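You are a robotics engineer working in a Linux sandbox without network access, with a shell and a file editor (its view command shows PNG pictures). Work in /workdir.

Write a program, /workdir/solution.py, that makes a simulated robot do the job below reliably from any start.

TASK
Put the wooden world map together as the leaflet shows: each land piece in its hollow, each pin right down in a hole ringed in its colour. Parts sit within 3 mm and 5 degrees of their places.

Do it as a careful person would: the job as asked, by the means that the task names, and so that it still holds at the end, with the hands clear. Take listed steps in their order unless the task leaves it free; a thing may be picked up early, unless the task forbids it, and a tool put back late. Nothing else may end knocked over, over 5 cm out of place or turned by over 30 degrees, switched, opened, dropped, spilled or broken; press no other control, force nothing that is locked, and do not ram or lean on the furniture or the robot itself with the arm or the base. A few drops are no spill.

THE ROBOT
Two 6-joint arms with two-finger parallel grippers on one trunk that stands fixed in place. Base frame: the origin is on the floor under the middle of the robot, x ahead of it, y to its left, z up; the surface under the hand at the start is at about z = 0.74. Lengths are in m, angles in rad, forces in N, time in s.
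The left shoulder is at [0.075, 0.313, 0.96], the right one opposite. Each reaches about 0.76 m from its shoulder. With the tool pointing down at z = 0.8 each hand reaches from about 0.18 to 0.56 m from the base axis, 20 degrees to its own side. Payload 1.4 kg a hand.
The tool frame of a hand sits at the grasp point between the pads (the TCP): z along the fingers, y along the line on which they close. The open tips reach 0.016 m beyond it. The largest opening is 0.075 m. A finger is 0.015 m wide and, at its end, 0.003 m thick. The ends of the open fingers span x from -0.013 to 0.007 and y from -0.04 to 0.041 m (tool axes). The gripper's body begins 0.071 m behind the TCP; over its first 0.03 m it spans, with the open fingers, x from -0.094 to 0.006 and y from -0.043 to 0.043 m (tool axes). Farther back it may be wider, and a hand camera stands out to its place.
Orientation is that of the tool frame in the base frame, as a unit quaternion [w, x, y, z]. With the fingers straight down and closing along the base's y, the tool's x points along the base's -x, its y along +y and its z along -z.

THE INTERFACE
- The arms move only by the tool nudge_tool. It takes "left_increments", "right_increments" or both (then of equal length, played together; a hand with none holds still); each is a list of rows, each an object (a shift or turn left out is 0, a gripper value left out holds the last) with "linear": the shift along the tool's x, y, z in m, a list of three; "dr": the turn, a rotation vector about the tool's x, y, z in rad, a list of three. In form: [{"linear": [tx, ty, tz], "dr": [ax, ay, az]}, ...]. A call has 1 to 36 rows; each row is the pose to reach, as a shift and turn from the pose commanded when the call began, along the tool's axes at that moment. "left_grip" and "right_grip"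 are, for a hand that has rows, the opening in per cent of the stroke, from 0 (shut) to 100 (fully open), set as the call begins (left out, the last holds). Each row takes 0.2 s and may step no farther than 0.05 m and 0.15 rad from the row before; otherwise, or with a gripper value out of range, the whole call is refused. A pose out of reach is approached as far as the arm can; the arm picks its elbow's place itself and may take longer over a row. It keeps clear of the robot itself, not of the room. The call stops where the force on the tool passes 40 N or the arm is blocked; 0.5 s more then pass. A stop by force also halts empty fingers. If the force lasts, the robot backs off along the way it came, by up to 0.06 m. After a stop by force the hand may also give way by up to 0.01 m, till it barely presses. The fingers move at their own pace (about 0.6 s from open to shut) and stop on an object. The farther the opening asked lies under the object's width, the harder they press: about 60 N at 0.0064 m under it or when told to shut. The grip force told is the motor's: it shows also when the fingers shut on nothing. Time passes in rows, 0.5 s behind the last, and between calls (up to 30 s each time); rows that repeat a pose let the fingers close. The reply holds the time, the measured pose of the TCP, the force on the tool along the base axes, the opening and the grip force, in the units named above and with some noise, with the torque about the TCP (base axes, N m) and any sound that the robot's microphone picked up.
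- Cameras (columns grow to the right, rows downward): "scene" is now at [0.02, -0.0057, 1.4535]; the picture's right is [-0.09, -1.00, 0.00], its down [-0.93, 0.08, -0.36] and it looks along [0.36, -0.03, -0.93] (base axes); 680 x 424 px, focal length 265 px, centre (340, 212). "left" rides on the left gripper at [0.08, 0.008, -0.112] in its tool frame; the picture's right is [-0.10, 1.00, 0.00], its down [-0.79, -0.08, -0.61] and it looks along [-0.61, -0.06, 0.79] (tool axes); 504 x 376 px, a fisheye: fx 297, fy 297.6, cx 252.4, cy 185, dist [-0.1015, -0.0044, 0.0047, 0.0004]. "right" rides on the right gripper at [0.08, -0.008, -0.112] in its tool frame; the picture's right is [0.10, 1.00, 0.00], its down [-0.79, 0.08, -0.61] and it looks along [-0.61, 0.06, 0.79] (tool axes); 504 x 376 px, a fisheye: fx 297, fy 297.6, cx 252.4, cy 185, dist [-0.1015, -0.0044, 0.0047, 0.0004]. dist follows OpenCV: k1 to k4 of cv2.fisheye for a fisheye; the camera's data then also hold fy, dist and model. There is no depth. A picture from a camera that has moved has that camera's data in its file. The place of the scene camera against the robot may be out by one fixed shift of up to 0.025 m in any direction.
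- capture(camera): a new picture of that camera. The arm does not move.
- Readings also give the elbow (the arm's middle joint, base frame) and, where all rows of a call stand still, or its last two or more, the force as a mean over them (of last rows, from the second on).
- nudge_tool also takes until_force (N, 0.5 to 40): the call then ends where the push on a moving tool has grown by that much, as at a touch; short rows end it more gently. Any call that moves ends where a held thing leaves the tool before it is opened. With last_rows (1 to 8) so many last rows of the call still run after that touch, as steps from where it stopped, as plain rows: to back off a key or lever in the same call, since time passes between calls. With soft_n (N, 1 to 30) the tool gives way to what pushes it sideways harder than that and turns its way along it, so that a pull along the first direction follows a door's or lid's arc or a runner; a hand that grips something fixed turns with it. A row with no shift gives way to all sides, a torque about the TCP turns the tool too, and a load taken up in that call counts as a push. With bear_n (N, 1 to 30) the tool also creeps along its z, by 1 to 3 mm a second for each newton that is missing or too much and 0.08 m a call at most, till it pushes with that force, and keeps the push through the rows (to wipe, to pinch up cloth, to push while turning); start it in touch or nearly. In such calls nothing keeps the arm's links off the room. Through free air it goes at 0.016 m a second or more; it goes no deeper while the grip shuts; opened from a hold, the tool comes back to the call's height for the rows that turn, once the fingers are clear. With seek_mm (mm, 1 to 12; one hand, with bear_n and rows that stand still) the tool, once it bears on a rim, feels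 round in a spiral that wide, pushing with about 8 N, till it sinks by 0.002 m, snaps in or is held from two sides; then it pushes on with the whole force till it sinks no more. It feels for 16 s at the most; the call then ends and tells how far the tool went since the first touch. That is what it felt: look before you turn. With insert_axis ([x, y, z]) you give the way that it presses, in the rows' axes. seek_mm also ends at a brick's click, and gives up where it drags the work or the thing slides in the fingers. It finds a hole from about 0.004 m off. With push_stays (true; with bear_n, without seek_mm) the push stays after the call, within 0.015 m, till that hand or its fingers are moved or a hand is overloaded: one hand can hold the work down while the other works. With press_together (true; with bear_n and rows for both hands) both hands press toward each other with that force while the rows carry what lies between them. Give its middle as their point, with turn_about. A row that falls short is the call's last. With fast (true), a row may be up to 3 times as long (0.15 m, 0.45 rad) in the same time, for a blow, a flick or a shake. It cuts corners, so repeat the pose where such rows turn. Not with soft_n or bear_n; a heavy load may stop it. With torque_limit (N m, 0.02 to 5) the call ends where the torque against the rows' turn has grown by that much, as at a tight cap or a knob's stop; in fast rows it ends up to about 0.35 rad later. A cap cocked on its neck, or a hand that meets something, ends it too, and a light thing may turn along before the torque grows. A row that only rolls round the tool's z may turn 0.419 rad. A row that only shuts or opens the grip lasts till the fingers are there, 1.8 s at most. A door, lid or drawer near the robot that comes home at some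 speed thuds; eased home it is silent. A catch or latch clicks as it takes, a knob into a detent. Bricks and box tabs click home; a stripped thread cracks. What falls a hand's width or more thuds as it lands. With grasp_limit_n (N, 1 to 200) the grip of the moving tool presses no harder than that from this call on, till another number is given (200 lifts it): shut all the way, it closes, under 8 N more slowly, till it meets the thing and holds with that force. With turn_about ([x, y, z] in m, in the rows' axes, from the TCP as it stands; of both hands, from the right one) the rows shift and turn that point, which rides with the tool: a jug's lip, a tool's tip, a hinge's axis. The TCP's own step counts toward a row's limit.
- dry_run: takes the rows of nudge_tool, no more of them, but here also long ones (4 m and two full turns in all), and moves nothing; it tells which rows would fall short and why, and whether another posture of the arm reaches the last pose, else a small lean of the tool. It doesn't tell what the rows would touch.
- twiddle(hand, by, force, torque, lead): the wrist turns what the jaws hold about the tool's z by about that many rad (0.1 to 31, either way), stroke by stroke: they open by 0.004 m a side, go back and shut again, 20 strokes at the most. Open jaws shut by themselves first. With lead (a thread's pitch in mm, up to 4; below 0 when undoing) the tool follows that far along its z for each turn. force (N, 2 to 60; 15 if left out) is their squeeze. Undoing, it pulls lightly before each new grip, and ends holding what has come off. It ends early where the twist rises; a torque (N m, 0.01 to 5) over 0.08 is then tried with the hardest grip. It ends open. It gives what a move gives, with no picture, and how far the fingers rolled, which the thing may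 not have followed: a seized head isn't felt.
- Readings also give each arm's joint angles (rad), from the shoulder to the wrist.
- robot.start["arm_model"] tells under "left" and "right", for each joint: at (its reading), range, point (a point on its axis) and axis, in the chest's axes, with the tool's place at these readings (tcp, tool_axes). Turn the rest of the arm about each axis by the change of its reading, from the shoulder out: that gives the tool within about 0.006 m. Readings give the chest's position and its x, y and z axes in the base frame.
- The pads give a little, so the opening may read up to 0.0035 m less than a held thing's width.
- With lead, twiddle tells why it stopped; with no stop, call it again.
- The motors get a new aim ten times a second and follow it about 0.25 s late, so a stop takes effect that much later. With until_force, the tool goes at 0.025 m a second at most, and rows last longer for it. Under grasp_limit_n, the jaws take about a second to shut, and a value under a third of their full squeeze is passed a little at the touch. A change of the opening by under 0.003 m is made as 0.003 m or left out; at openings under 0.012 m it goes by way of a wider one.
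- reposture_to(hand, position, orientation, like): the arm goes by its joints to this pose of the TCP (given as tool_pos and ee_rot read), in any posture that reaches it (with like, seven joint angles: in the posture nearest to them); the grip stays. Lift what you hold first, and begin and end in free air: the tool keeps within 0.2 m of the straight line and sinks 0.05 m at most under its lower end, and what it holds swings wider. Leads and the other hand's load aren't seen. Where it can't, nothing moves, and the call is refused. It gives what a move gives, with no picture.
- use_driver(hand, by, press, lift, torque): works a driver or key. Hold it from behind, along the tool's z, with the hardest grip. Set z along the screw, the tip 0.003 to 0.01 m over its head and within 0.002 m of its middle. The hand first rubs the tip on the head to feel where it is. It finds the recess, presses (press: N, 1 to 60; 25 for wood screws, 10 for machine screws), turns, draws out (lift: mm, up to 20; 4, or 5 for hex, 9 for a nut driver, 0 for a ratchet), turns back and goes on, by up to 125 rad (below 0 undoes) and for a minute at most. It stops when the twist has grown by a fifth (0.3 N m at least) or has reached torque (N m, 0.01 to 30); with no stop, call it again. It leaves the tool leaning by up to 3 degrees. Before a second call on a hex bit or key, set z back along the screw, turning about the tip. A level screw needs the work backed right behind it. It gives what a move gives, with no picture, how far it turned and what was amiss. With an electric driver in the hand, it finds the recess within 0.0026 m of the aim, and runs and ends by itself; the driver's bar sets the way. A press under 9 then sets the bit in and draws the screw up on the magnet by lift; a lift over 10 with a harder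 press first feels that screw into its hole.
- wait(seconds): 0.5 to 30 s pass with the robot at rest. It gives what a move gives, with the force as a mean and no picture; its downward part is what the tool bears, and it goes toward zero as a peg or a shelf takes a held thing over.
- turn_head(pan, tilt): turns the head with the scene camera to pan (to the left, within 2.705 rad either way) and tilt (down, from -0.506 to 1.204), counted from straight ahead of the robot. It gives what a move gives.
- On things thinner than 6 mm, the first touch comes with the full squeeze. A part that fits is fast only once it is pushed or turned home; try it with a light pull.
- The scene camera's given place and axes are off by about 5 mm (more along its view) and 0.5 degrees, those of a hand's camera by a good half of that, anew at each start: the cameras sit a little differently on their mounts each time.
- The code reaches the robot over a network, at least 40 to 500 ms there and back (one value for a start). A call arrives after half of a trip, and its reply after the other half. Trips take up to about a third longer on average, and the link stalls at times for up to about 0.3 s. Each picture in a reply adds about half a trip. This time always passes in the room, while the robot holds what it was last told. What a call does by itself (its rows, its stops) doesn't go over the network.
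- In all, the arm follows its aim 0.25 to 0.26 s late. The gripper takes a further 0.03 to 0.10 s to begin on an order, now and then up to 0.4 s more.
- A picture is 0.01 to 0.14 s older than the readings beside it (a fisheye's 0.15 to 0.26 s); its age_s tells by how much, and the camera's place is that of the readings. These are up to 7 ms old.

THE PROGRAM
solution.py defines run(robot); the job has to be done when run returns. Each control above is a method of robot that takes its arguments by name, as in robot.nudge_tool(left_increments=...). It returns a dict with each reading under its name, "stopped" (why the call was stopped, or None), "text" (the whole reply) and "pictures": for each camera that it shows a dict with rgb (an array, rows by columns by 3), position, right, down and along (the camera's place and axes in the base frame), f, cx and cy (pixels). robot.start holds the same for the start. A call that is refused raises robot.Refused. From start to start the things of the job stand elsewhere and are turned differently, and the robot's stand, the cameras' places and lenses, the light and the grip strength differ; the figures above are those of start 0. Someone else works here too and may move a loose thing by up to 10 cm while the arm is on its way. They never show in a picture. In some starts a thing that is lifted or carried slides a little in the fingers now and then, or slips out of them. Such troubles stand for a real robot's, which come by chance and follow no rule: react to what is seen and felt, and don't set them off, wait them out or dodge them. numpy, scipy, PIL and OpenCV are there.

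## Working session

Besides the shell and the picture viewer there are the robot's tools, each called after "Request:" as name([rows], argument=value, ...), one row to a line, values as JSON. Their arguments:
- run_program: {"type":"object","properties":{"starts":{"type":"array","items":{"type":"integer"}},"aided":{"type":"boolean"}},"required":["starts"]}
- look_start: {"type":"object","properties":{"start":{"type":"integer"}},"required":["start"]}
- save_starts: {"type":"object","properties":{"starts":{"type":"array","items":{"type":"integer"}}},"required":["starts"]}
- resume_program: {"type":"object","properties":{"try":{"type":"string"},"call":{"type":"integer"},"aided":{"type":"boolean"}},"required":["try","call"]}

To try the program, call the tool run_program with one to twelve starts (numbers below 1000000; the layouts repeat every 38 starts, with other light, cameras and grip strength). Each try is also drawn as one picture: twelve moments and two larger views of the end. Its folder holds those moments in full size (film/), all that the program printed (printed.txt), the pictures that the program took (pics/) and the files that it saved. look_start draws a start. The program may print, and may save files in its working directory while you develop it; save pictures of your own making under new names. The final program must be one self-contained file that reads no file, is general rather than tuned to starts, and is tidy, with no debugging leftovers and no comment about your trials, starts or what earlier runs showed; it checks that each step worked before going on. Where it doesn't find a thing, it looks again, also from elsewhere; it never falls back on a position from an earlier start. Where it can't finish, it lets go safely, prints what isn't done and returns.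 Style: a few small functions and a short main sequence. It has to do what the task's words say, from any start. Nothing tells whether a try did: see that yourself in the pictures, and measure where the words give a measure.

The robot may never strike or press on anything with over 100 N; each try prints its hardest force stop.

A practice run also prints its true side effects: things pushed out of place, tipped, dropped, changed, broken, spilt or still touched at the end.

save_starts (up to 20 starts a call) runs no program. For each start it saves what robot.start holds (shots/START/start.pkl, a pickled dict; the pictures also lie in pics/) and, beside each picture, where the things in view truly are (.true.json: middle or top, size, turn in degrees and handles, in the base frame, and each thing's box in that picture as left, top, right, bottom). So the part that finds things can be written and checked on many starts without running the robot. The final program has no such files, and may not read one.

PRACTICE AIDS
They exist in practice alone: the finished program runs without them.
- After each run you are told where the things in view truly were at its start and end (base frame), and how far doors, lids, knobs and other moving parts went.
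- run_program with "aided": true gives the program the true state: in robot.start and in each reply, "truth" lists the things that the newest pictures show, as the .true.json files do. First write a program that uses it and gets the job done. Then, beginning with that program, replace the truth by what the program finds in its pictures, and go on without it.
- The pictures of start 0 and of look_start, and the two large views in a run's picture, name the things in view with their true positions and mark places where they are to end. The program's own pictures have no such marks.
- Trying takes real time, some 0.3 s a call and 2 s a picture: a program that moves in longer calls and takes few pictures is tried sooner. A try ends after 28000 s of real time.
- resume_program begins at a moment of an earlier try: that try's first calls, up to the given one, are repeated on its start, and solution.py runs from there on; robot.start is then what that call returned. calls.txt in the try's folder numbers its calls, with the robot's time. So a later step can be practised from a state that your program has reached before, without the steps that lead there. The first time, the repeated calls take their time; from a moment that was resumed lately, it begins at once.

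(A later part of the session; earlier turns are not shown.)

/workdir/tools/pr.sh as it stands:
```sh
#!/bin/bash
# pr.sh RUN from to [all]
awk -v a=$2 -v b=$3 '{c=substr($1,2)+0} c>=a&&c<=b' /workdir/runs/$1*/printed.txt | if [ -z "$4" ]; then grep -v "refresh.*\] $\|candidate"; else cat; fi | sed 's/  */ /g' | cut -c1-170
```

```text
truly, at the end (base frame, m): map board middle [0.391, -0.034, 0.749], turned -89.0 degrees; north america piece middle [0.428, 0.105, 0.77], turned -89.0 degrees; south america piece middle [0.34, 0.04, 0.761], turned -89.0 degrees; greenland piece middle [0.473, 0.028, 0.761], turned -88.0 degrees; africa piece middle [0.374, -0.048, 0.77], turned -89.0 degrees; europe piece middle [0.45, -0.054, 0.761], turned -89.0 degrees; asia piece middle [0.435, -0.152, 0.77], turned -89.0 degrees; australia piece middle [0.339, -0.186, 0.761], turned -89.0 degrees; blue map pin middle [0.424, 0.075, 0.771], turned -94.0 degrees; green map pin middle [0.353, 0.041, 0.771], turned -77.0 degrees; red map pin middle [0.425, 0.107, 0.771], turned -38.0 degrees; yellow map pin middle [0.349, -0.059, 0.771], turned -25.0 degrees; blue map pin middle [0.34, -0.186, 0.771], turned -139.0 degrees; green map pin middle [0.42, -0.156, 0.771], turned -120.0 degrees; red map pin middle [0.452, -0.068, 0.771], turned -125.0 degrees; yellow map pin middle [0.414, -0.117, 0.771], turned -109.0 degrees
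                                                                                                                                                                                                                                                                                                                                                                                                                                                                                                                                                                                                                                                                                                                                                                                                                                                                                                                                                                                                                                                                                                                                                                                                                                                                                                                                                                                                                                                                                                                                                                                                                                                                                                                                                                                                                                                                                                                                                                                                                                                                                                                                                                                                                                                                                                                                                                                                                                                                                                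                                                       
real 2086 s, cpu 28 s, setbacks 0 undone []

start 613: the program ran to its end; ended at 1198 s after 548 calls; force stops 0; side effects: none; picture: runs/045_start613/film.png
truly, at the start (base frame, m): map board middle [0.342, -0.15, 0.749], turned -82.0 degrees; north america piece middle [0.219, 0.218, 0.756], turned -84.0 degrees; south america piece middle [0.37, 0.272, 0.747], turned 85.0 degrees; greenland piece middle [0.409, 0.165, 0.747], turned 172.0 degrees; africa piece middle [0.425, -0.468, 0.756], turned -68.0 degrees; europe piece middle [0.624, -0.47, 0.747], turned 95.0 degrees; asia piece middle [0.286, -0.515, 0.756], turned -91.0 degrees; australia piece middle [0.535, -0.525, 0.747], turned -174.0 degrees; blue map pin middle [0.528, 0.234, 0.761], turned -111.0 degrees; green map pin middle [0.515, 0.2, 0.761], turned -111.0 degrees; red map pin middle [0.502, 0.166, 0.761], turned -111.0 degrees; yellow map pin middle [0.489, 0.133, 0.761], turned -111.0 degrees; blue map pin middle [0.562, 0.22, 0.761], turned -111.0 degrees; green map pin middle [0.548, 0.187, 0.761], turned -111.0 degrees; red map pin middle [0.535, 0.153, 0.761], turned -111.0 degrees; yellow map pin middle [0.522, 0.12, 0.761], turned -111.0 degrees
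truly, at the end (base frame, m): map board middle [0.342, -0.15, 0.749], turned -82.0 degrees; north america piece middle [0.361, -0.007, 0.77], turned -82.0 degrees; south america piece middle [0.281, -0.082, 0.761], turned -82.0 degrees; greenland piece middle [0.416, -0.079, 0.761], turned -82.0 degrees; africa piece middle [0.325, -0.165, 0.77], turned -82.0 degrees; europe piece middle [0.403, -0.164, 0.761], turned -82.0 degrees; asia piece middle [0.399, -0.263, 0.77], turned -82.0 degrees; australia piece middle [0.308, -0.307, 0.761], turned -82.0 degrees; blue map pin middle [0.36, -0.037, 0.771], turned -152.0 degrees; green map pin middle [0.294, -0.08, 0.771], turned -162.0 degrees; red map pin middle [0.358, -0.006, 0.771], turned -11.0 degrees; yellow map pin middle [0.302, -0.179, 0.771], turned -152.0 degrees; blue map pin middle [0.309, -0.308, 0.771], turned -162.0 degrees; green map pin middle [0.385, -0.268, 0.771], turned -162.0 degrees; red map pin middle [0.406, -0.178, 0.771], turned -142.0 degrees; yellow map pin middle [0.374, -0.23, 0.771], turned -112.0 degrees
                                                                                                                                                                                                                                                                                                                                                                                                                                                                                                                                                                                                                                                                                                                                                                                                                                                                                                                                                                                                                                                                                                                                                                                                                                                                                                                                           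                                                                                                                                                                                                                                                                                                                                                                                                                                                                                                                                                                                                                                                                                                                                                                                                                                                                                                                                                                                                                                                                                                                                                                                                            
real 2040 s, cpu 43 s, setbacks 2 undone []

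start 616: the program ran to its end; ended at 1282 s after 583 calls; force stops 0; side effects: none; picture: runs/045_start616/film.png
truly, at the start (base frame, m): map board middle [0.38, -0.101, 0.749], turned -82.0 degrees; north america piece middle [0.227, 0.218, 0.756], turned -71.0 degrees; south america piece middle [0.355, 0.431, 0.747], turned 122.0 degrees; greenland piece middle [0.364, 0.212, 0.747], turned 115.0 degrees; africa piece middle [0.435, -0.409, 0.756], turned 77.0 degrees; europe piece middle [0.482, -0.523, 0.747], turned -88.0 degrees; asia piece middle [0.299, -0.5, 0.756], turned -81.0 degrees; australia piece middle [0.577, -0.444, 0.747], turned 12.0 degrees; blue map pin middle [0.358, 0.287, 0.746], turned 3.0 degrees; green map pin middle [0.539, 0.242, 0.761], turned -85.0 degrees; red map pin middle [0.542, 0.206, 0.761], turned -85.0 degrees; yellow map pin middle [0.545, 0.171, 0.761], turned -85.0 degrees; blue map pin middle [0.572, 0.281, 0.761], turned -85.0 degrees; green map pin middle [0.575, 0.245, 0.761], turned -85.0 degrees; red map pin middle [0.578, 0.209, 0.761], turned -85.0 degrees; yellow map pin middle [0.581, 0.173, 0.761], turned -85.0 degrees
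truly, at the end (base frame, m): map board middle [0.38, -0.101, 0.749], turned -82.0 degrees; north america piece middle [0.402, 0.041, 0.77], turned -83.0 degrees; south america piece middle [0.32, -0.033, 0.761], turned -82.0 degrees; greenland piece middle [0.454, -0.03, 0.761], turned -83.0 degrees; africa piece middle [0.364, -0.117, 0.77], turned -82.0 degrees; europe piece middle [0.441, -0.116, 0.761], turned -83.0 degrees; asia piece middle [0.436, -0.214, 0.77], turned -82.0 degrees; australia piece middle [0.344, -0.257, 0.761], turned -83.0 degrees; blue map pin middle [0.401, 0.011, 0.771], turned 77.0 degrees; green map pin middle [0.332, -0.032, 0.771], turned -42.0 degrees; red map pin middle [0.398, 0.042, 0.771], turned -23.0 degrees; yellow map pin middle [0.34, -0.131, 0.771], turned -123.0 degrees; blue map pin middle [0.345, -0.258, 0.771], turned -142.0 degrees; green map pin middle [0.422, -0.219, 0.771], turned -131.0 degrees; red map pin middle [0.444, -0.13, 0.771], turned -122.0 degrees; yellow map pin middle [0.411, -0.181, 0.771], turned -123.0 degrees
                                                                                                                                                                                                                                                                                                                                                                                                                                                                                                                                                                                                                                                                                                                                                                                                                                                                                                                                                                                                                                                                                                                                                                                                                                                                                                                                                  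                                                                                                                                                                                                                                                                                                                                                                                                                                                                                                                                                                                                                                                                                                                                                                                                                                                                                                                                                                                                                                                                                                                                                                                                     
real 2096 s, cpu 37 s, setbacks 1 undone []

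start 619: the program ran to its end; ended at 1496 s after 656 calls; force stops 0; side effects: none; picture: runs/045_start619/film.png
truly, at the start (base frame, m): map board middle [0.338, -0.024, 0.749], turned 89.0 degrees; north america piece middle [0.263, 0.328, 0.756], turned -83.0 degrees; south america piece middle [0.416, 0.386, 0.747], turned -116.0 degrees; greenland piece middle [0.395, 0.269, 0.747], turned 121.0 degrees; africa piece middle [0.425, -0.333, 0.756], turned -91.0 degrees; europe piece middle [0.518, -0.503, 0.747], turned 142.0 degrees; asia piece middle [0.275, -0.388, 0.756], turned -92.0 degrees; australia piece middle [0.556, -0.4, 0.747], turned 126.0 degrees; blue map pin middle [0.524, 0.282, 0.761], turned -73.0 degrees; red map pin middle [0.546, 0.213, 0.761], turned -73.0 degrees; blue map pin middle [0.559, 0.292, 0.761], turned -73.0 degrees; green map pin middle [0.57, 0.258, 0.761], turned -73.0 degrees; map leaflet middle [0.666, -0.105, 0.873], turned -76.0 degrees
truly, at the end (base frame, m): map board middle [0.338, -0.024, 0.749], turned 89.0 degrees; north america piece middle [0.295, -0.162, 0.77], turned 89.0 degrees; south america piece middle [0.387, -0.101, 0.761], turned 89.0 degrees; greenland piece middle [0.253, -0.083, 0.761], turned 89.0 degrees; africa piece middle [0.357, -0.011, 0.77], turned 89.0 degrees; europe piece middle [0.279, -0.001, 0.761], turned 89.0 degrees; asia piece middle [0.299, 0.096, 0.77], turned 89.0 degrees; australia piece middle [0.397, 0.126, 0.761], turned 89.0 degrees; blue map pin middle [0.396, 0.127, 0.771], turned -105.0 degrees; green map pin middle [0.314, 0.099, 0.771], turned -99.0 degrees; red map pin middle [0.278, 0.014, 0.771], turned -62.0 degrees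; yellow map pin middle [0.382, -0.001, 0.771], turned 159.0 degrees; green map pin middle [0.374, -0.101, 0.771], turned -48.0 degrees; yellow map pin middle [0.319, 0.06, 0.771], turned -101.0 degrees
                                                                                                                                                                                                                                                                                                                                                                                                                                                                                                                                                                                                                                                                                                                                                                                                                                                                                                                                                                                                                                                                                                                                                                                                                                                                                                                                                                                                                                                                                                                                                                                                                                                                                                                                                                                                                                                                                                                                                                                                                                                                                                                                                                                                                                                                                     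                                                                                                                                                                                                                                                                  
real 2465 s, cpu 38 s, setbacks 2 undone []

start 622: the program ran to its end; ended at 1318 s after 540 calls; force stops 0; side effects: none; picture: runs/045_start622/film.png
truly, at the start (base frame, m): map board middle [0.379, -0.163, 0.749], turned -89.0 degrees; north america piece middle [0.217, 0.201, 0.756], turned -99.0 degrees; south america piece middle [0.381, 0.247, 0.747], turned 103.0 degrees; greenland piece middle [0.364, 0.148, 0.747], turned -70.0 degrees; africa piece middle [0.395, -0.488, 0.756], turned -80.0 degrees; europe piece middle [0.424, -0.617, 0.747], turned -43.0 degrees; asia piece middle [0.266, -0.534, 0.756], turned -84.0 degrees; australia piece middle [0.504, -0.47, 0.747], turned -57.0 degrees; blue map pin middle [0.539, 0.205, 0.761], turned -65.0 degrees; green map pin middle [0.554, 0.172, 0.761], turned -65.0 degrees; red map pin middle [0.569, 0.139, 0.761], turned -65.0 degrees; yellow map pin middle [0.584, 0.107, 0.761], turned -65.0 degrees; blue map pin middle [0.572, 0.22, 0.761], turned -65.0 degrees; green map pin middle [0.587, 0.187, 0.761], turned -65.0 degrees; red map pin middle [0.602, 0.154, 0.761], turned -65.0 degrees; yellow map pin middle [0.617, 0.122, 0.761], turned -65.0 degrees
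truly, at the end (base frame, m): map board middle [0.379, -0.163, 0.749], turned -89.0 degrees; north america piece middle [0.417, -0.024, 0.77], turned -89.0 degrees; south america piece middle [0.327, -0.089, 0.761], turned -89.0 degrees; greenland piece middle [0.461, -0.102, 0.761], turned -89.0 degrees; africa piece middle [0.362, -0.177, 0.77], turned -89.0 degrees; europe piece middle [0.438, -0.185, 0.761], turned -89.0 degrees; asia piece middle [0.423, -0.282, 0.77], turned -89.0 degrees; australia piece middle [0.325, -0.315, 0.761], turned -90.0 degrees; blue map pin middle [0.326, -0.315, 0.771], turned -121.0 degrees; green map pin middle [0.408, -0.286, 0.771], turned -69.0 degrees; red map pin middle [0.44, -0.2, 0.771], turned -100.0 degrees; yellow map pin middle [0.401, -0.247, 0.771], turned -110.0 degrees; blue map pin middle [0.412, -0.054, 0.771], turned -109.0 degrees; green map pin middle [0.34, -0.089, 0.771], turned -110.0 degrees; red map pin middle [0.413, -0.022, 0.771], turned -90.0 degrees; yellow map pin middle [0.337, -0.188, 0.771], turned -109.0 degrees
                                                                                                                                                                                                                                                                                                                                                                                                                                                                                                                                                                                                                                                                                                                                                                                                                                                                                                                                                                                                                                                                                                                                                                                                                                                                                                                                            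                                                                                                                                                                                                                                                                                                                                                                                                                                                                                                                                                                                                                                                                                                                                                                                                                                                                                                                                                                                                                                                                                                                                                                                                           
real 2324 s, cpu 35 s, setbacks 0 undone []

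start 625: the program ran to its end; ended at 1322 s after 617 calls; force stops 0; side effects: none; picture: runs/045_start625/film.png
truly, at the start (base frame, m): map board middle [0.325, -0.067, 0.749], turned -89.0 degrees; north america piece middle [0.23, 0.274, 0.756], turned -91.0 degrees; south america piece middle [0.405, 0.411, 0.747], turned -38.0 degrees; greenland piece middle [0.336, 0.238, 0.747], turned -49.0 degrees; africa piece middle [0.351, -0.38, 0.756], turned -85.0 degrees; europe piece middle [0.294, -0.529, 0.747], turned -134.0 degrees; asia piece middle [0.187, -0.447, 0.756], turned -97.0 degrees; australia piece middle [0.51, -0.387, 0.747], turned -80.0 degrees; blue map pin middle [0.409, 0.301, 0.746], turned -38.0 degrees; green map pin middle [0.487, 0.277, 0.761], turned -96.0 degrees; red map pin middle [0.484, 0.241, 0.761], turned -96.0 degrees; yellow map pin middle [0.437, 0.202, 0.746], turned 96.0 degrees; blue map pin middle [0.527, 0.309, 0.761], turned -96.0 degrees; green map pin middle [0.523, 0.273, 0.761], turned -96.0 degrees; red map pin middle [0.519, 0.238, 0.761], turned -96.0 degrees; yellow map pin middle [0.516, 0.202, 0.761], turned -96.0 degrees
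truly, at the end (base frame, m): map board middle [0.325, -0.067, 0.749], turned -89.0 degrees; north america piece middle [0.361, 0.073, 0.77], turned -89.0 degrees; south america piece middle [0.272, 0.007, 0.761], turned -89.0 degrees; greenland piece middle [0.407, -0.005, 0.761], turned -88.0 degrees; africa piece middle [0.307, -0.081, 0.77], turned -89.0 degrees; europe piece middle [0.384, -0.087, 0.761], turned -89.0 degrees; asia piece middle [0.368, -0.185, 0.77], turned -89.0 degrees; australia piece middle [0.272, -0.218, 0.761], turned -88.0 degrees; blue map pin middle [0.357, 0.043, 0.771], turned -49.0 degrees; green map pin middle [0.353, -0.189, 0.771], turned -149.0 degrees; yellow map pin middle [0.282, -0.092, 0.771], turned 180.0 degrees; blue map pin middle [0.273, -0.218, 0.771], turned -170.0 degrees; green map pin middle [0.285, 0.007, 0.771], turned -150.0 degrees; red map pin middle [0.358, 0.075, 0.771], turned -128.0 degrees; yellow map pin middle [0.346, -0.15, 0.771], turned -140.0 degrees
                                                                                                                                                                                                                                                                                                                                                                                                                                                                                                                                                                                                                                                                                                                                                                                                                                                                                                                                                                                                                                                                                                                                                                                                                                                                                                                                                                                                                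                                                                                                                                                                                                                                                                                                                                                                                                                                                                                                                                                                                                                                                                                                                                                                                                                                                                                                                                                                                                                                                                                                                                       
real 2141 s, cpu 45 s, setbacks 0 undone []

start 628: the program ran to its end; ended at 1532 s after 669 calls; force stops 0; side effects: none; picture: runs/045_start628/film.png
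truly, at the start (base frame, m): map board middle [0.396, 0.017, 0.749], turned -91.0 degrees; north america piece middle [0.223, 0.339, 0.756], turned -86.0 degrees; south america piece middle [0.34, 0.5, 0.747], turned -22.0 degrees; greenland piece middle [0.327, 0.336, 0.747], turned -83.0 degrees; africa piece middle [0.502, -0.275, 0.756], turned -78.0 degrees; europe piece middle [0.526, -0.447, 0.747], turned 111.0 degrees; asia piece middle [0.294, -0.371, 0.756], turned -89.0 degrees; australia piece middle [0.643, -0.367, 0.747], turned -100.0 degrees; blue map pin middle [0.564, 0.346, 0.761], turned -84.0 degrees; green map pin middle [0.567, 0.31, 0.761], turned -84.0 degrees; red map pin middle [0.571, 0.274, 0.761], turned -84.0 degrees; yellow map pin middle [0.429, 0.311, 0.746], turned -148.0 degrees; blue map pin middle [0.6, 0.349, 0.761], turned -84.0 degrees; green map pin middle [0.603, 0.313, 0.761], turned -84.0 degrees; red map pin middle [0.607, 0.278, 0.761], turned -84.0 degrees; yellow map pin middle [0.412, 0.375, 0.746], turned -18.0 degrees
truly, at the end (base frame, m): map board middle [0.397, 0.017, 0.749], turned -91.0 degrees; north america piece middle [0.439, 0.154, 0.77], turned -91.0 degrees; south america piece middle [0.347, 0.092, 0.761], turned -91.0 degrees; greenland piece middle [0.481, 0.076, 0.761], turned -91.0 degrees; africa piece middle [0.378, 0.004, 0.77], turned -91.0 degrees; europe piece middle [0.455, -0.007, 0.761], turned -91.0 degrees; asia piece middle [0.435, -0.103, 0.77], turned -91.0 degrees; australia piece middle [0.338, -0.133, 0.761], turned -91.0 degrees; blue map pin middle [0.433, 0.124, 0.771], turned -58.0 degrees; green map pin middle [0.36, 0.092, 0.771], turned -41.0 degrees; red map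 pin middle [0.436, 0.156, 0.771], turned 170.0 degrees; yellow map pin middle [0.415, -0.067, 0.771], turned -22.0 degrees; blue map pin middle [0.339, -0.134, 0.771], turned -151.0 degrees; green map pin middle [0.42, -0.106, 0.771], turned -141.0 degrees; red map pin middle [0.456, -0.021, 0.771], turned -120.0 degrees; yellow map pin middle [0.353, -0.007, 0.771], turned -103.0 degrees
                                                                                                                                                                                                                                                                                                                                                                                                                                                                                                                                                                                                                                                                                                                                                                                                                                                                                                                                                                                                                                                                                                                                                                                                                                                                                                                                                                                                                                                                                                                                                                                                                                                                                                                                                                                                                                                                                                                                                                                                                                                                                       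                                                                                                                                                                                                                                                                                                                                                                                                                                                                
real 2530 s, cpu 48 s, setbacks 1 undone []

start 631: the program ran to its end; ended at 1301 s after 556 calls; force stops 0; side effects: none; picture: runs/045_start631/film.png
truly, at the start (base frame, m): map board middle [0.446, -0.063, 0.749], turned -95.0 degrees; north america piece middle [0.312, 0.272, 0.756], turned -99.0 degrees; south america piece middle [0.45, 0.394, 0.747], turned -174.0 degrees; greenland piece middle [0.44, 0.266, 0.747], turned -68.0 degrees; africa piece middle [0.473, -0.413, 0.756], turned -92.0 degrees; europe piece middle [0.491, -0.514, 0.747], turned 9.0 degrees; asia piece middle [0.287, -0.43, 0.756], turned -87.0 degrees; australia piece middle [0.752, -0.268, 0.747], turned 150.0 degrees; blue map pin middle [0.544, 0.322, 0.761], turned -94.0 degrees; green map pin middle [0.541, 0.286, 0.761], turned -94.0 degrees; red map pin middle [0.539, 0.251, 0.761], turned -94.0 degrees; yellow map pin middle [0.537, 0.215, 0.761], turned -94.0 degrees; blue map pin middle [0.58, 0.32, 0.761], turned -94.0 degrees; green map pin middle [0.577, 0.284, 0.761], turned -94.0 degrees; red map pin middle [0.575, 0.248, 0.761], turned -94.0 degrees; yellow map pin middle [0.573, 0.212, 0.761], turned -94.0 degrees
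truly, at the end (base frame, m): map board middle [0.446, -0.063, 0.749], turned -95.0 degrees; north america piece middle [0.498, 0.071, 0.77], turned -95.0 degrees; south america piece middle [0.403, 0.015, 0.761], turned -95.0 degrees; greenland piece middle [0.534, -0.011, 0.761], turned -94.0 degrees; africa piece middle [0.427, -0.075, 0.77], turned -94.0 degrees; europe piece middle [0.502, -0.091, 0.761], turned -95.0 degrees; asia piece middle [0.478, -0.185, 0.77], turned -95.0 degrees; australia piece middle [0.378, -0.209, 0.761], turned -95.0 degrees; blue map pin middle [0.379, -0.209, 0.771], turned -155.0 degrees; green map pin middle [0.463, -0.187, 0.771], turned -145.0 degrees; red map pin middle [0.502, -0.105, 0.771], turned -136.0 degrees; yellow map pin middle [0.46, -0.148, 0.771], turned -125.0 degrees; blue map pin middle [0.491, 0.042, 0.771], turned 56.0 degrees; green map pin middle [0.415, 0.014, 0.771], turned -45.0 degrees; red map pin middle [0.495, 0.073, 0.771], turned 55.0 degrees; yellow map pin middle [0.401, -0.084, 0.771], turned -145.0 degrees
                                                                                                                                                                                                                                                                                                                                                                                                                                                                                                                                                                                                                                                                                                                                                                                                                                                                                                                                                                                                                                                                                                                                                                                                                                                                                                                                                 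                                                                                                                                                                                                                                                                                                                                                                                                                                                                                                                                                                                                                                                                                                                                                                                                                                                                                                                                                                                                                                                                                                                                                                                                      
real 2281 s, cpu 32 s, setbacks 0 undone []

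start 634: the program ran to its end; ended at 1701 s after 701 calls; force stops 0; side effects: none; picture: runs/045_start634/film.png
truly, at the start (base frame, m): map board middle [0.312, -0.169, 0.749], turned -89.0 degrees; north america piece middle [0.204, 0.166, 0.756], turned -83.0 degrees; south america piece middle [0.225, 0.302, 0.747], turned 68.0 degrees; greenland piece middle [0.429, 0.116, 0.747], turned -82.0 degrees; africa piece middle [0.389, -0.469, 0.756], turned -90.0 degrees; europe piece middle [0.402, -0.616, 0.747], turned -35.0 degrees; asia piece middle [0.221, -0.523, 0.756], turned -96.0 degrees; australia piece middle [0.511, -0.443, 0.747], turned 175.0 degrees; blue map pin middle [0.393, 0.183, 0.746], turned 57.0 degrees; green map pin middle [0.5, 0.205, 0.761], turned -75.0 degrees; red map pin middle [0.51, 0.171, 0.761], turned -75.0 degrees; yellow map pin middle [0.519, 0.136, 0.761], turned -75.0 degrees; blue map pin middle [0.526, 0.25, 0.761], turned -75.0 degrees; green map pin middle [0.535, 0.215, 0.761], turned -75.0 degrees; red map pin middle [0.545, 0.18, 0.761], turned -75.0 degrees; yellow map pin middle [0.554, 0.145, 0.761], turned -75.0 degrees
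truly, at the end (base frame, m): map board middle [0.312, -0.169, 0.749], turned -89.0 degrees; north america piece middle [0.349, -0.03, 0.77], turned -89.0 degrees; south america piece middle [0.259, -0.095, 0.761], turned -89.0 degrees; greenland piece middle [0.395, -0.108, 0.761], turned -89.0 degrees; africa piece middle [0.293, -0.182, 0.77], turned -89.0 degrees; europe piece middle [0.37, -0.191, 0.761], turned -89.0 degrees; asia piece middle [0.354, -0.288, 0.77], turned -89.0 degrees; australia piece middle [0.257, -0.321, 0.761], turned -89.0 degrees; blue map pin middle [0.344, -0.06, 0.771], turned -14.0 degrees; green map pin middle [0.272, -0.094, 0.771], turned -168.0 degrees; red map pin middle [0.345, -0.029, 0.771], turned -109.0 degrees; yellow map pin middle [0.268, -0.193, 0.771], turned -121.0 degrees; blue map pin middle [0.258, -0.321, 0.771], turned -149.0 degrees; green map pin middle [0.339, -0.292, 0.771], turned -118.0 degrees; red map pin middle [0.371, -0.206, 0.771], turned -118.0 degrees; yellow map pin middle [0.333, -0.253, 0.771], turned -118.0 degrees
                                                                                                                                                                                                                                                                                                                                                                                                                                                                                                                                                                                                                                                                                                                                                                                                                                                                                                                                                                                                                                                                                                                                                                                                                                                                                                                                          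                                                                                                                                                                                                                                                                                                                                                                                                                                                                                                                                                                                                                                                                                                                                                                                                                                                                                                                                                                                                                                                                                                                                                                                                             
real 2904 s, cpu 48 s, setbacks 3 undone []

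start 637: the program ran to its end; ended at 1079 s after 521 calls; force stops 1, the hardest at 40 N; side effects: none; picture: runs/045_start637/film.png
truly, at the start (base frame, m): map board middle [0.367, -0.003, 0.749], turned -92.0 degrees; north america piece middle [0.277, 0.368, 0.756], turned -84.0 degrees; south america piece middle [0.406, 0.497, 0.747], turned -83.0 degrees; greenland piece middle [0.406, 0.306, 0.747], turned 68.0 degrees; africa piece middle [0.429, -0.297, 0.756], turned -81.0 degrees; europe piece middle [0.558, -0.405, 0.747], turned -17.0 degrees; asia piece middle [0.286, -0.383, 0.756], turned -102.0 degrees; australia piece middle [0.575, -0.252, 0.747], turned -110.0 degrees; blue map pin middle [0.501, 0.373, 0.761], turned -89.0 degrees; green map pin middle [0.501, 0.337, 0.761], turned -89.0 degrees; red map pin middle [0.502, 0.301, 0.761], turned -89.0 degrees; yellow map pin middle [0.502, 0.265, 0.761], turned -89.0 degrees; blue map pin middle [0.537, 0.373, 0.761], turned -89.0 degrees; green map pin middle [0.537, 0.337, 0.761], turned -89.0 degrees; red map pin middle [0.538, 0.301, 0.761], turned -89.0 degrees; yellow map pin middle [0.538, 0.265, 0.761], turned -89.0 degrees
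truly, at the end (base frame, m): map board middle [0.367, -0.003, 0.749], turned -92.0 degrees; north america piece middle [0.41, 0.135, 0.77], turned -92.0 degrees; south america piece middle [0.319, 0.075, 0.761], turned -92.0 degrees; greenland piece middle [0.452, 0.054, 0.761], turned -92.0 degrees; africa piece middle [0.348, -0.015, 0.77], turned -92.0 degrees; europe piece middle [0.425, -0.026, 0.761], turned -92.0 degrees; asia piece middle [0.405, -0.123, 0.77], turned -91.0 degrees; australia piece middle [0.306, -0.151, 0.761], turned -92.0 degrees; blue map pin middle [0.405, 0.105, 0.771], turned -132.0 degrees; green map pin middle [0.331, 0.074, 0.771], turned -131.0 degrees; red map pin middle [0.407, 0.136, 0.771], turned -112.0 degrees; yellow map pin middle [0.322, -0.025, 0.771], turned -132.0 degrees; blue map pin middle [0.307, -0.151, 0.771], turned -162.0 degrees; green map pin middle [0.39, -0.126, 0.771], turned -141.0 degrees; red map pin middle [0.426, -0.04, 0.771], turned 20.0 degrees; yellow map pin middle [0.385, -0.087, 0.771], turned 178.0 degrees
                                                                                                                                                                                                                                                                                                                                                                                                                                                                                                                                                                                                                                                                                                                                                                                                                                                                                                                                                                                                                                                                                                                                                                                                                                                                                                                                                  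                                                                                                                                                                                                                                                                                                                                                                                                                                                                                                                                                                                                                                                                                                                                                                                                                                                                                                                                                                                                                                                                                                                                                                                                     
real 1890 s, cpu 28 s, setbacks 0 undone []
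```

```bash
cd /workdir; for r in runs/045*; do echo "== $r $(grep -a 'CHECK.*pin' $r/printed.txt | tail -8 | grep -o '0.7[0-9]*\] t[0-9]*' | tr -d ']' | tr '\n' ' ')"; grep -a "SETBACK\|STOPPED\|proud None\|SOUND\|REFUSED" $r/printed.txt | sed 's/  */ /g' | cut -c1-130; done; python tools/t_let.py 045; python /tmp/c.py | grep -v "ang \[\|app \["
```

```text
== runs/045_start574 0.786 t0 0.786 t0 0.786 t0 0.786 t0 0.786 t0 0.786 t0 0.786 t0 0.786 t0 
== runs/045_start583 0.786 t0 0.786 t0 0.786 t0 0.786 t0 0.786 t0 0.786 t0 0.786 t0 0.786 t0 
== runs/045_start610 0.786 t0 0.786 t0 0.786 t0 0.786 t0 0.786 t0 0.786 t0 0.786 t0 0.786 t0 
== runs/045_start613 0.786 t0 0.786 t0 0.786 t0 0.786 t0 0.786 t0 0.786 t0 0.786 t0 0.786 t0 
 [141 p55 t328] SETBACK the Australia is no longer where it was
 [176 p66 t390] SETBACK the fingers missed the Europe
== runs/045_start616 0.786 t0 0.786 t0 0.786 t0 0.786 t0 0.786 t0 0.786 t0 0.786 t0 0.786 t0 
 [164 p62 t367] SETBACK the Europe is no longer where it was
== runs/045_start619 0.786 t0 0.786 t0 0.786 t0 0.786 t0 0.786 t0 0.786 t0 0.786 t0 0.786 t0 
 [141] STOPPED stopped in row 8 (right hand): the held thing left the tool; the commanded pose is now the measured one
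 [141 p53 t340] SETBACK the right arm stopped: stopped in row 8 (right hand): the held thing left the tool; the commanded pose is 
 [357] STOPPED stopped in row 21 (left hand): the held thing left the tool; the commanded pose is now the measured one
 [357 p115 t855] SETBACK the left arm stopped: stopped in row 21 (left hand): the held thing left the tool; the commanded pose is 
 [639 p186 t1449] CHECK blue pin proud None T[0.3, -0.132] [0.756, 0.786] t0
 [641 p187 t1451] CHECK blue pin proud None T[0.3, -0.132] [0.756, 0.786] t0
== runs/045_start622 0.786 t0 0.786 t0 0.786 t0 0.786 t0 0.786 t0 0.786 t0 0.786 t0 0.786 t0 
== runs/045_start625 0.786 t0 0.786 t0 0.786 t0 0.786 t0 0.786 t0 0.786 t0 0.786 t0 0.786 t0 
== runs/045_start628 0.786 t0 0.786 t0 0.786 t0 0.786 t0 0.786 t0 0.786 t0 0.786 t0 0.786 t0 
 [173 p69 t426] SETBACK the Australia doesn't sit right
== runs/045_start631 0.786 t0 0.786 t0 0.786 t0 0.786 t0 0.786 t0 0.786 t0 0.786 t0 0.786 t0 
== runs/045_start634 0.786 t0 0.786 t0 0.786 t0 0.786 t0 0.786 t0 0.786 t0 0.786 t0 0.786 t0 
 [87] STOPPED stopped in row 6 (left hand): the held thing left the tool; the commanded pose is now the measured one
 [87 p35 t232] SETBACK the left arm stopped: stopped in row 6 (left hand): the held thing left the tool; the commanded pose is now
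 [226] STOPPED stopped in row 13 (right hand): the held thing left the tool; the commanded pose is now the measured one
 [226 p78 t534] SETBACK the right arm stopped: stopped in row 13 (right hand): the held thing left the tool; the commanded pose is
 [638 p183 t1538] SETBACK the fingers of the left hand don't get down
== runs/045_start637 0.786 t0 0.786 t0 0.786 t0 0.786 t0 0.786 t0 0.786 t0 0.786 t0 0.786 t0 
 [323] STOPPED stopped in row 5 (right hand): the force on the tool passed its limit at 40 N (the readings are from after the stop
314
landed in 95
   true [5. 5. 6. 8. 9. 9. 9.]
      z [5.  5.4 6.2 7.7 8.7 9.1 9.1]
   zerr [-3.1 -1.5 -0.8 -0.1  0.6  1.1  1.2]
   side [-0.7 -0.7 -0.3  0.   0.4  0.5  0.5]
   fore [-1.  -1.  -0.7 -0.1  0.4  1.2  1.7]
landed rim 26
   true [12. 12. 12. 12. 12. 12. 12.]
      z [10.6 10.8 11.4 11.9 12.2 12.5 12.6]
   zerr [-1.4 -1.2 -0.6 -0.1  0.2  0.5  0.6]
   side [-4.5 -4.2 -3.1 -1.2  1.1  1.8  2. ]
   fore [-3.3 -2.9 -1.5  0.9  2.9  4.2  4.5]
pushed in 96
   true [0.  0.  0.  0.  0.  3.1 5. ]
      z [-2.6 -2.6 -1.5 -0.8 -0.2  0.4  0.8]
   zerr [-5.2 -4.6 -1.6 -0.8 -0.2  0.2  0.8]
   side [-0.9 -0.5 -0.4 -0.   0.3  0.5  0.6]
   fore [-2.1 -1.7 -1.1 -0.4  0.4  1.1  1.4]
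pushed rim 0

045_start628 629 North America lean 0.01 ang 32 | z 5.9 side -0.1 fore 1.7 true 9 | z -2.2 side 0.1 fore 1.4 true 3 dtool 5.8
045_start637 298 Asia lean 0.02 ang 33 | z 9.9 side 0.4 fore -1.5 true 13 | z 0.4 side 0.4 fore -1.7 true 5 dtool 6.1
```

```bash
cd /workdir && bash tools/pr.sh 045_start619 639 645 all | grep -i "blue" | cut -c1-120; echo; bash tools/pr.sh 045_start628 140 176 | cut -c1-140; echo; bash tools/pr.sh 045_start634 628 660 | cut -c1-140;  echo; bash tools/pr.sh 045_start637 312 332 | cut -c1-140
```

```text
 [639 p186 t1449] refresh blue pin 0.79 [-0.05 0.59 -0.28 -3.16 -0.65 0.05] 
 [639 p186 t1449] refresh blue pin 0.36 [-0.09 0.9 4. -2.45 -0.24 0.04] LOW
 [639 p186 t1449] refresh blue pin 0.25 [-0.08 0.79 8. -2.21 -0.21 0.04] LOW
 [639 p186 t1449] refresh blue pin 0.83 [ 0.01 -0.04 0.02 -52.33 -59.51 0.69] 
 [639 p186 t1449] refresh blue pin 0.40 [ -0.02 0.15 4. -77.11 -10.56 0.03] LOW
 [639 p186 t1449] refresh blue pin 0.21 [ -0.02 0.1 8. -145.88 -26.25 0.03] LOW
 [639 p186 t1449] CHECK blue pin proud None T[0.3, -0.132] [0.756, 0.786] t0
 [639 p186 t1449] pins ['red', 'blue']
 [641 p187 t1451] refresh blue pin 0.98 [-0.12 0.53 -0.89 -2.5 -0.72 0.07] 
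 [641 p187 t1451] refresh blue pin 0.57 [-0.13 0.63 5.3 -0.99 -0.13 0.04] 
 [641 p187 t1451] refresh blue pin 0.13 [-0.1 0.45 8. -1.63 -0.37 0.03] LOW
 [641 p187 t1451] refresh blue pin 1.00 [ -0.05 0.19 -0.8 -30.25 -9.05 0.07] 
 [641 p187 t1451] refresh blue pin 0.49 [ 0.11 0.24 9.99 -63.46 59.39 -0.22] LOW
 [641 p187 t1451] refresh blue pin 0.40 [ 0. 0.17 10.63 -105.45 14.9 -1.49] LOW
 [641 p187 t1451] CHECK blue pin proud None T[0.3, -0.132] [0.756, 0.786] t0
 [643 p188 t1457] refresh blue pin 1.00 [-0.41 0.28 -0.76 -0.75 -1.11 -0.03] 
 [643 p188 t1457] refresh blue pin 1.00 [-0.41 0.3 -0.73 -0.75 -1.01 -0.03] 
 [643 p188 t1457] refresh blue pin 1.00 [-0.4 0.32 -0.62 -0.99 -1.12 -0.03] 
 [643 p188 t1457] CHECK blue pin proud 0.5 T[0.3, -0.132] [0.756, 0.786] t0

 [142 p58 t341] at [-0.2 0.85 -0.27 0.35 -2.55 -0.63] [ 0.2 0.6 -0.1]
 [143 p58 t343] width 49.0 47.6
 [149 p61 t355] INSERT Australia [0.03 1.02 8.62] [-2.88 6.63 10.01] [-0.6 0.7 0.9] T[0.337, -0.132] [0.764, 0.779] t1
 [151 p62 t359] INSERT Australia [0.59 0.87 2.19] [-46.75 3.21 -6.53] [-1.7 -1.3 8. ] T[0.337, -0.132] [0.757, 0.774] t4
 [153 p63 t363] INSERT Australia [-0.01 -0.3 2.16] [-65.27 1.9 5.23] [-4.6 -2.6 10.4] T[0.337, -0.133] [0.756, 0.774] t5
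 [158 p64 t375] CHECK Australia [-1.06 -2.65 4.12] app 2.6 top 5.4 T[0.338, -0.133] [0.754, 0.775] t9
 [160 p65 t382] CHECK Australia [-2.78 0.37 3.35] app 2.1 top 4.4 T[0.338, -0.133] [0.754, 0.775] t9
 [160 p65 t382] refresh Australia 0.44 [ 1.39 2.31 1.32 136.04 14.38 2.2 ] LOW
 [169 p67 t415] CHECK Australia [-0.94 -2.81 4.22] app 2.6 top 5.3 T[0.338, -0.133] [0.754, 0.775] t9
 [171 p68 t421] CHECK Australia [-2.84 0.43 3.41] app 2.2 top 4.5 T[0.338, -0.133] [0.754, 0.775] t9
 [171 p68 t421] refresh Australia 0.44 [ 1.55 2.56 1.44 136.19 9.31 5.59] LOW
 [173 p69 t426] CHECK Australia [-1.62 -1.29 3.17] app 1.9 top 4.8 T[0.338, -0.133] [0.754, 0.775] t9
 [173 p69 t426] refresh Australia 0.48 [ -0.74 1.68 0.96 151.91 10.55 -14.73] LOW
 [173 p69 t426] SETBACK the Australia doesn't sit right

 [629 p181 t1516] refresh blue pin 0.30 [-0.2 -0.16 8.23 0.49 -0.67 0.01] LOW
 [629 p181 t1516] CHECK blue pin proud 0.3 T[0.344, -0.06] [0.756, 0.786] t0
 [629 p181 t1516] BRING red pin hole in North America cpu 46
 [629 p181 t1516] plan red pin left to hole in North America [ 0.34 -0.04] cost 0.03 hold 0 lean 0.01 leeway 0.0
 [633 p182 t1532] at [ 2.75 -1.55 -0.65 1.4 0.79 4.78] [0.1 0.4 0.1]
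 [638 p183 t1538] at [ 5.25 -0.16 4.69 2.02 22.53 -2.81] [-0.5 0.3 -0.5]
 [638 p183 t1538] SETBACK the fingers of the left hand don't get down
 [643 p184 t1559] CHECK North America [-0.22 0.27 -0.64] app 0.6 top -0.3 T[0.349, -0.03] [0.754, 0.786] t0
 [646 p185 t1573] plan red pin left to hole in North America [ 0.34 -0.04] cost 0.62 hold 2 lean 0.30 leeway 0.0
 [649 p186 t1579] at [ 2.03 -2.56 -1.16 3.92 -0.43 4.48] [ 0.2 0.1 -0.1]
 [653 p187 t1583] at [ 0.32 -0.43 0.33 -1.1 -2.24 -0.87] [-0.2 0.7 0.2]
 [654 p187 t1585] width 12.0 10.7
 [660 p190 t1596] INSERT red pin [-3.4 -0.99 16. ] [ 3.57 3.76 -5. ] [-1. 0.1 1.1] T[0.342, -0.029] [0.772, 0.802] t0

 [313 p107 t670] PUSHED 1 [ 2.03 33.89 13.25 -16.47 -2.48 0.82] [-0.1 -0.6 7.3] 27
 [317 p108 t677] refresh yellow pin 0.34 [ 0.55 0.39 8. -1.23 1.65 -0.04] LOW
 [317 p108 t677] CHECK yellow pin proud 1.9 T[0.385, -0.087] [0.76, 0.791] t3
 [317 p108 t677] plan yellow pin right to hole in Asia [ 0.38 -0.09] cost 0.43 hold 0 lean 0.13 leeway 0.0
 [321 p109 t683] at [ 0.58 -0.05 0.53 2.3 6.06 -4.02] [-0.1 0.4 -1.3]
 [323] STOPPED stopped in row 5 (right hand): the force on the tool passed its limit at 40 N (the readings are from after the stop); the com
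 [324 p109 t688] RESYNC 10.0 True
 [328 p110 t692] refresh yellow pin 0.53 [-0.11 -0.08 6.26 0.44 -1.07 -0. ] LOW
 [328 p110 t692] CHECK yellow pin proud 0.4 T[0.385, -0.087] [0.756, 0.786] t1
 [328 p110 t692] BRING yellow pin hole in Africa cpu 23
 [328 p110 t692] plan yellow pin left to hole in Africa [ 0.32 -0.03] cost 0.02 hold 0 lean 0.01 leeway 0.0
 [332 p111 t707] at [-0.71 0.49 -2.62 -1.86 -7.71 1.13] [ 0. 0.4 -0.3]
```

```bash
cd /workdir && ls && ls tools src && wc -l src/* && diff -rq src src_v12; ls runs 2>/dev/null | tail -15
```

```text
final_033.py
final_043.py
pics
runs
shots
solution.py
src
src_v1
src_v10
src_v11
src_v12
src_v2
src_v3
src_v4
src_v5
src_v6
src_v7
src_v8
src_v9
start0
tools
v
src:
a_models.py
b_vision.py
c_find.py
d_arm.py
e_plan.py
f_work.py
g_job.py

tools:
ba_board.py
ba_finger.py
ba_joint.py
ba_piece.py
board.pkl
build.py
cam.py
crop.py
ed.py
edge.py
exp1.py
exp2.py
exp3.py
exp4.py
exp5.py
explib.py
init_model.py
kin.py
kinfit.py
last.py
lib.py
mont.py
pr.sh
rectv.py
rep.py
replay.py
sb.sh
shim.py
t_again.py
t_askew.py
t_att.py
t_bias.py
t_bite.py
t_cal.py
t_check.py
t_check2.py
t_chk.py
t_class.py
t_det.py
t_entry.py
t_felt.py
t_fuzz.py
t_hand.py
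t_holder.py
t_holds.py
t_inhand.py
t_ins.py
t_inset.py
t_land.py
t_leaf.py
t_leaf2.py
t_let.py
t_let2.py
t_let3.py
t_lie.py
t_log.py
t_mock.py
t_mount.py
t_noway.py
t_noway2.py
t_over.py
t_pin0.py
t_pin1.py
t_plan.py
t_press.py
t_pressplan.py
t_push.py
t_res.py
t_seat.py
t_side.py
t_stat.py
t_survey.py
t_tilt.py
t_track.py
t_true.py
t_under.py
t_wayout.py
t_x.py
t_xy.py
t_z.py
view.py
x_neg.py
x_push.py
x_self.py
x_sync.py
x_tilt.py
zoom.py
  358 src/a_models.py
  171 src/b_vision.py
  147 src/c_find.py
  196 src/d_arm.py
  232 src/e_plan.py
  304 src/f_work.py
  376 src/g_job.py
 1784 total
043_start598
043_start601
043_start605
045_start574
045_start583
045_start610
045_start613
045_start616
045_start619
045_start622
045_start625
045_start628
045_start631
045_start634
045_start637
```

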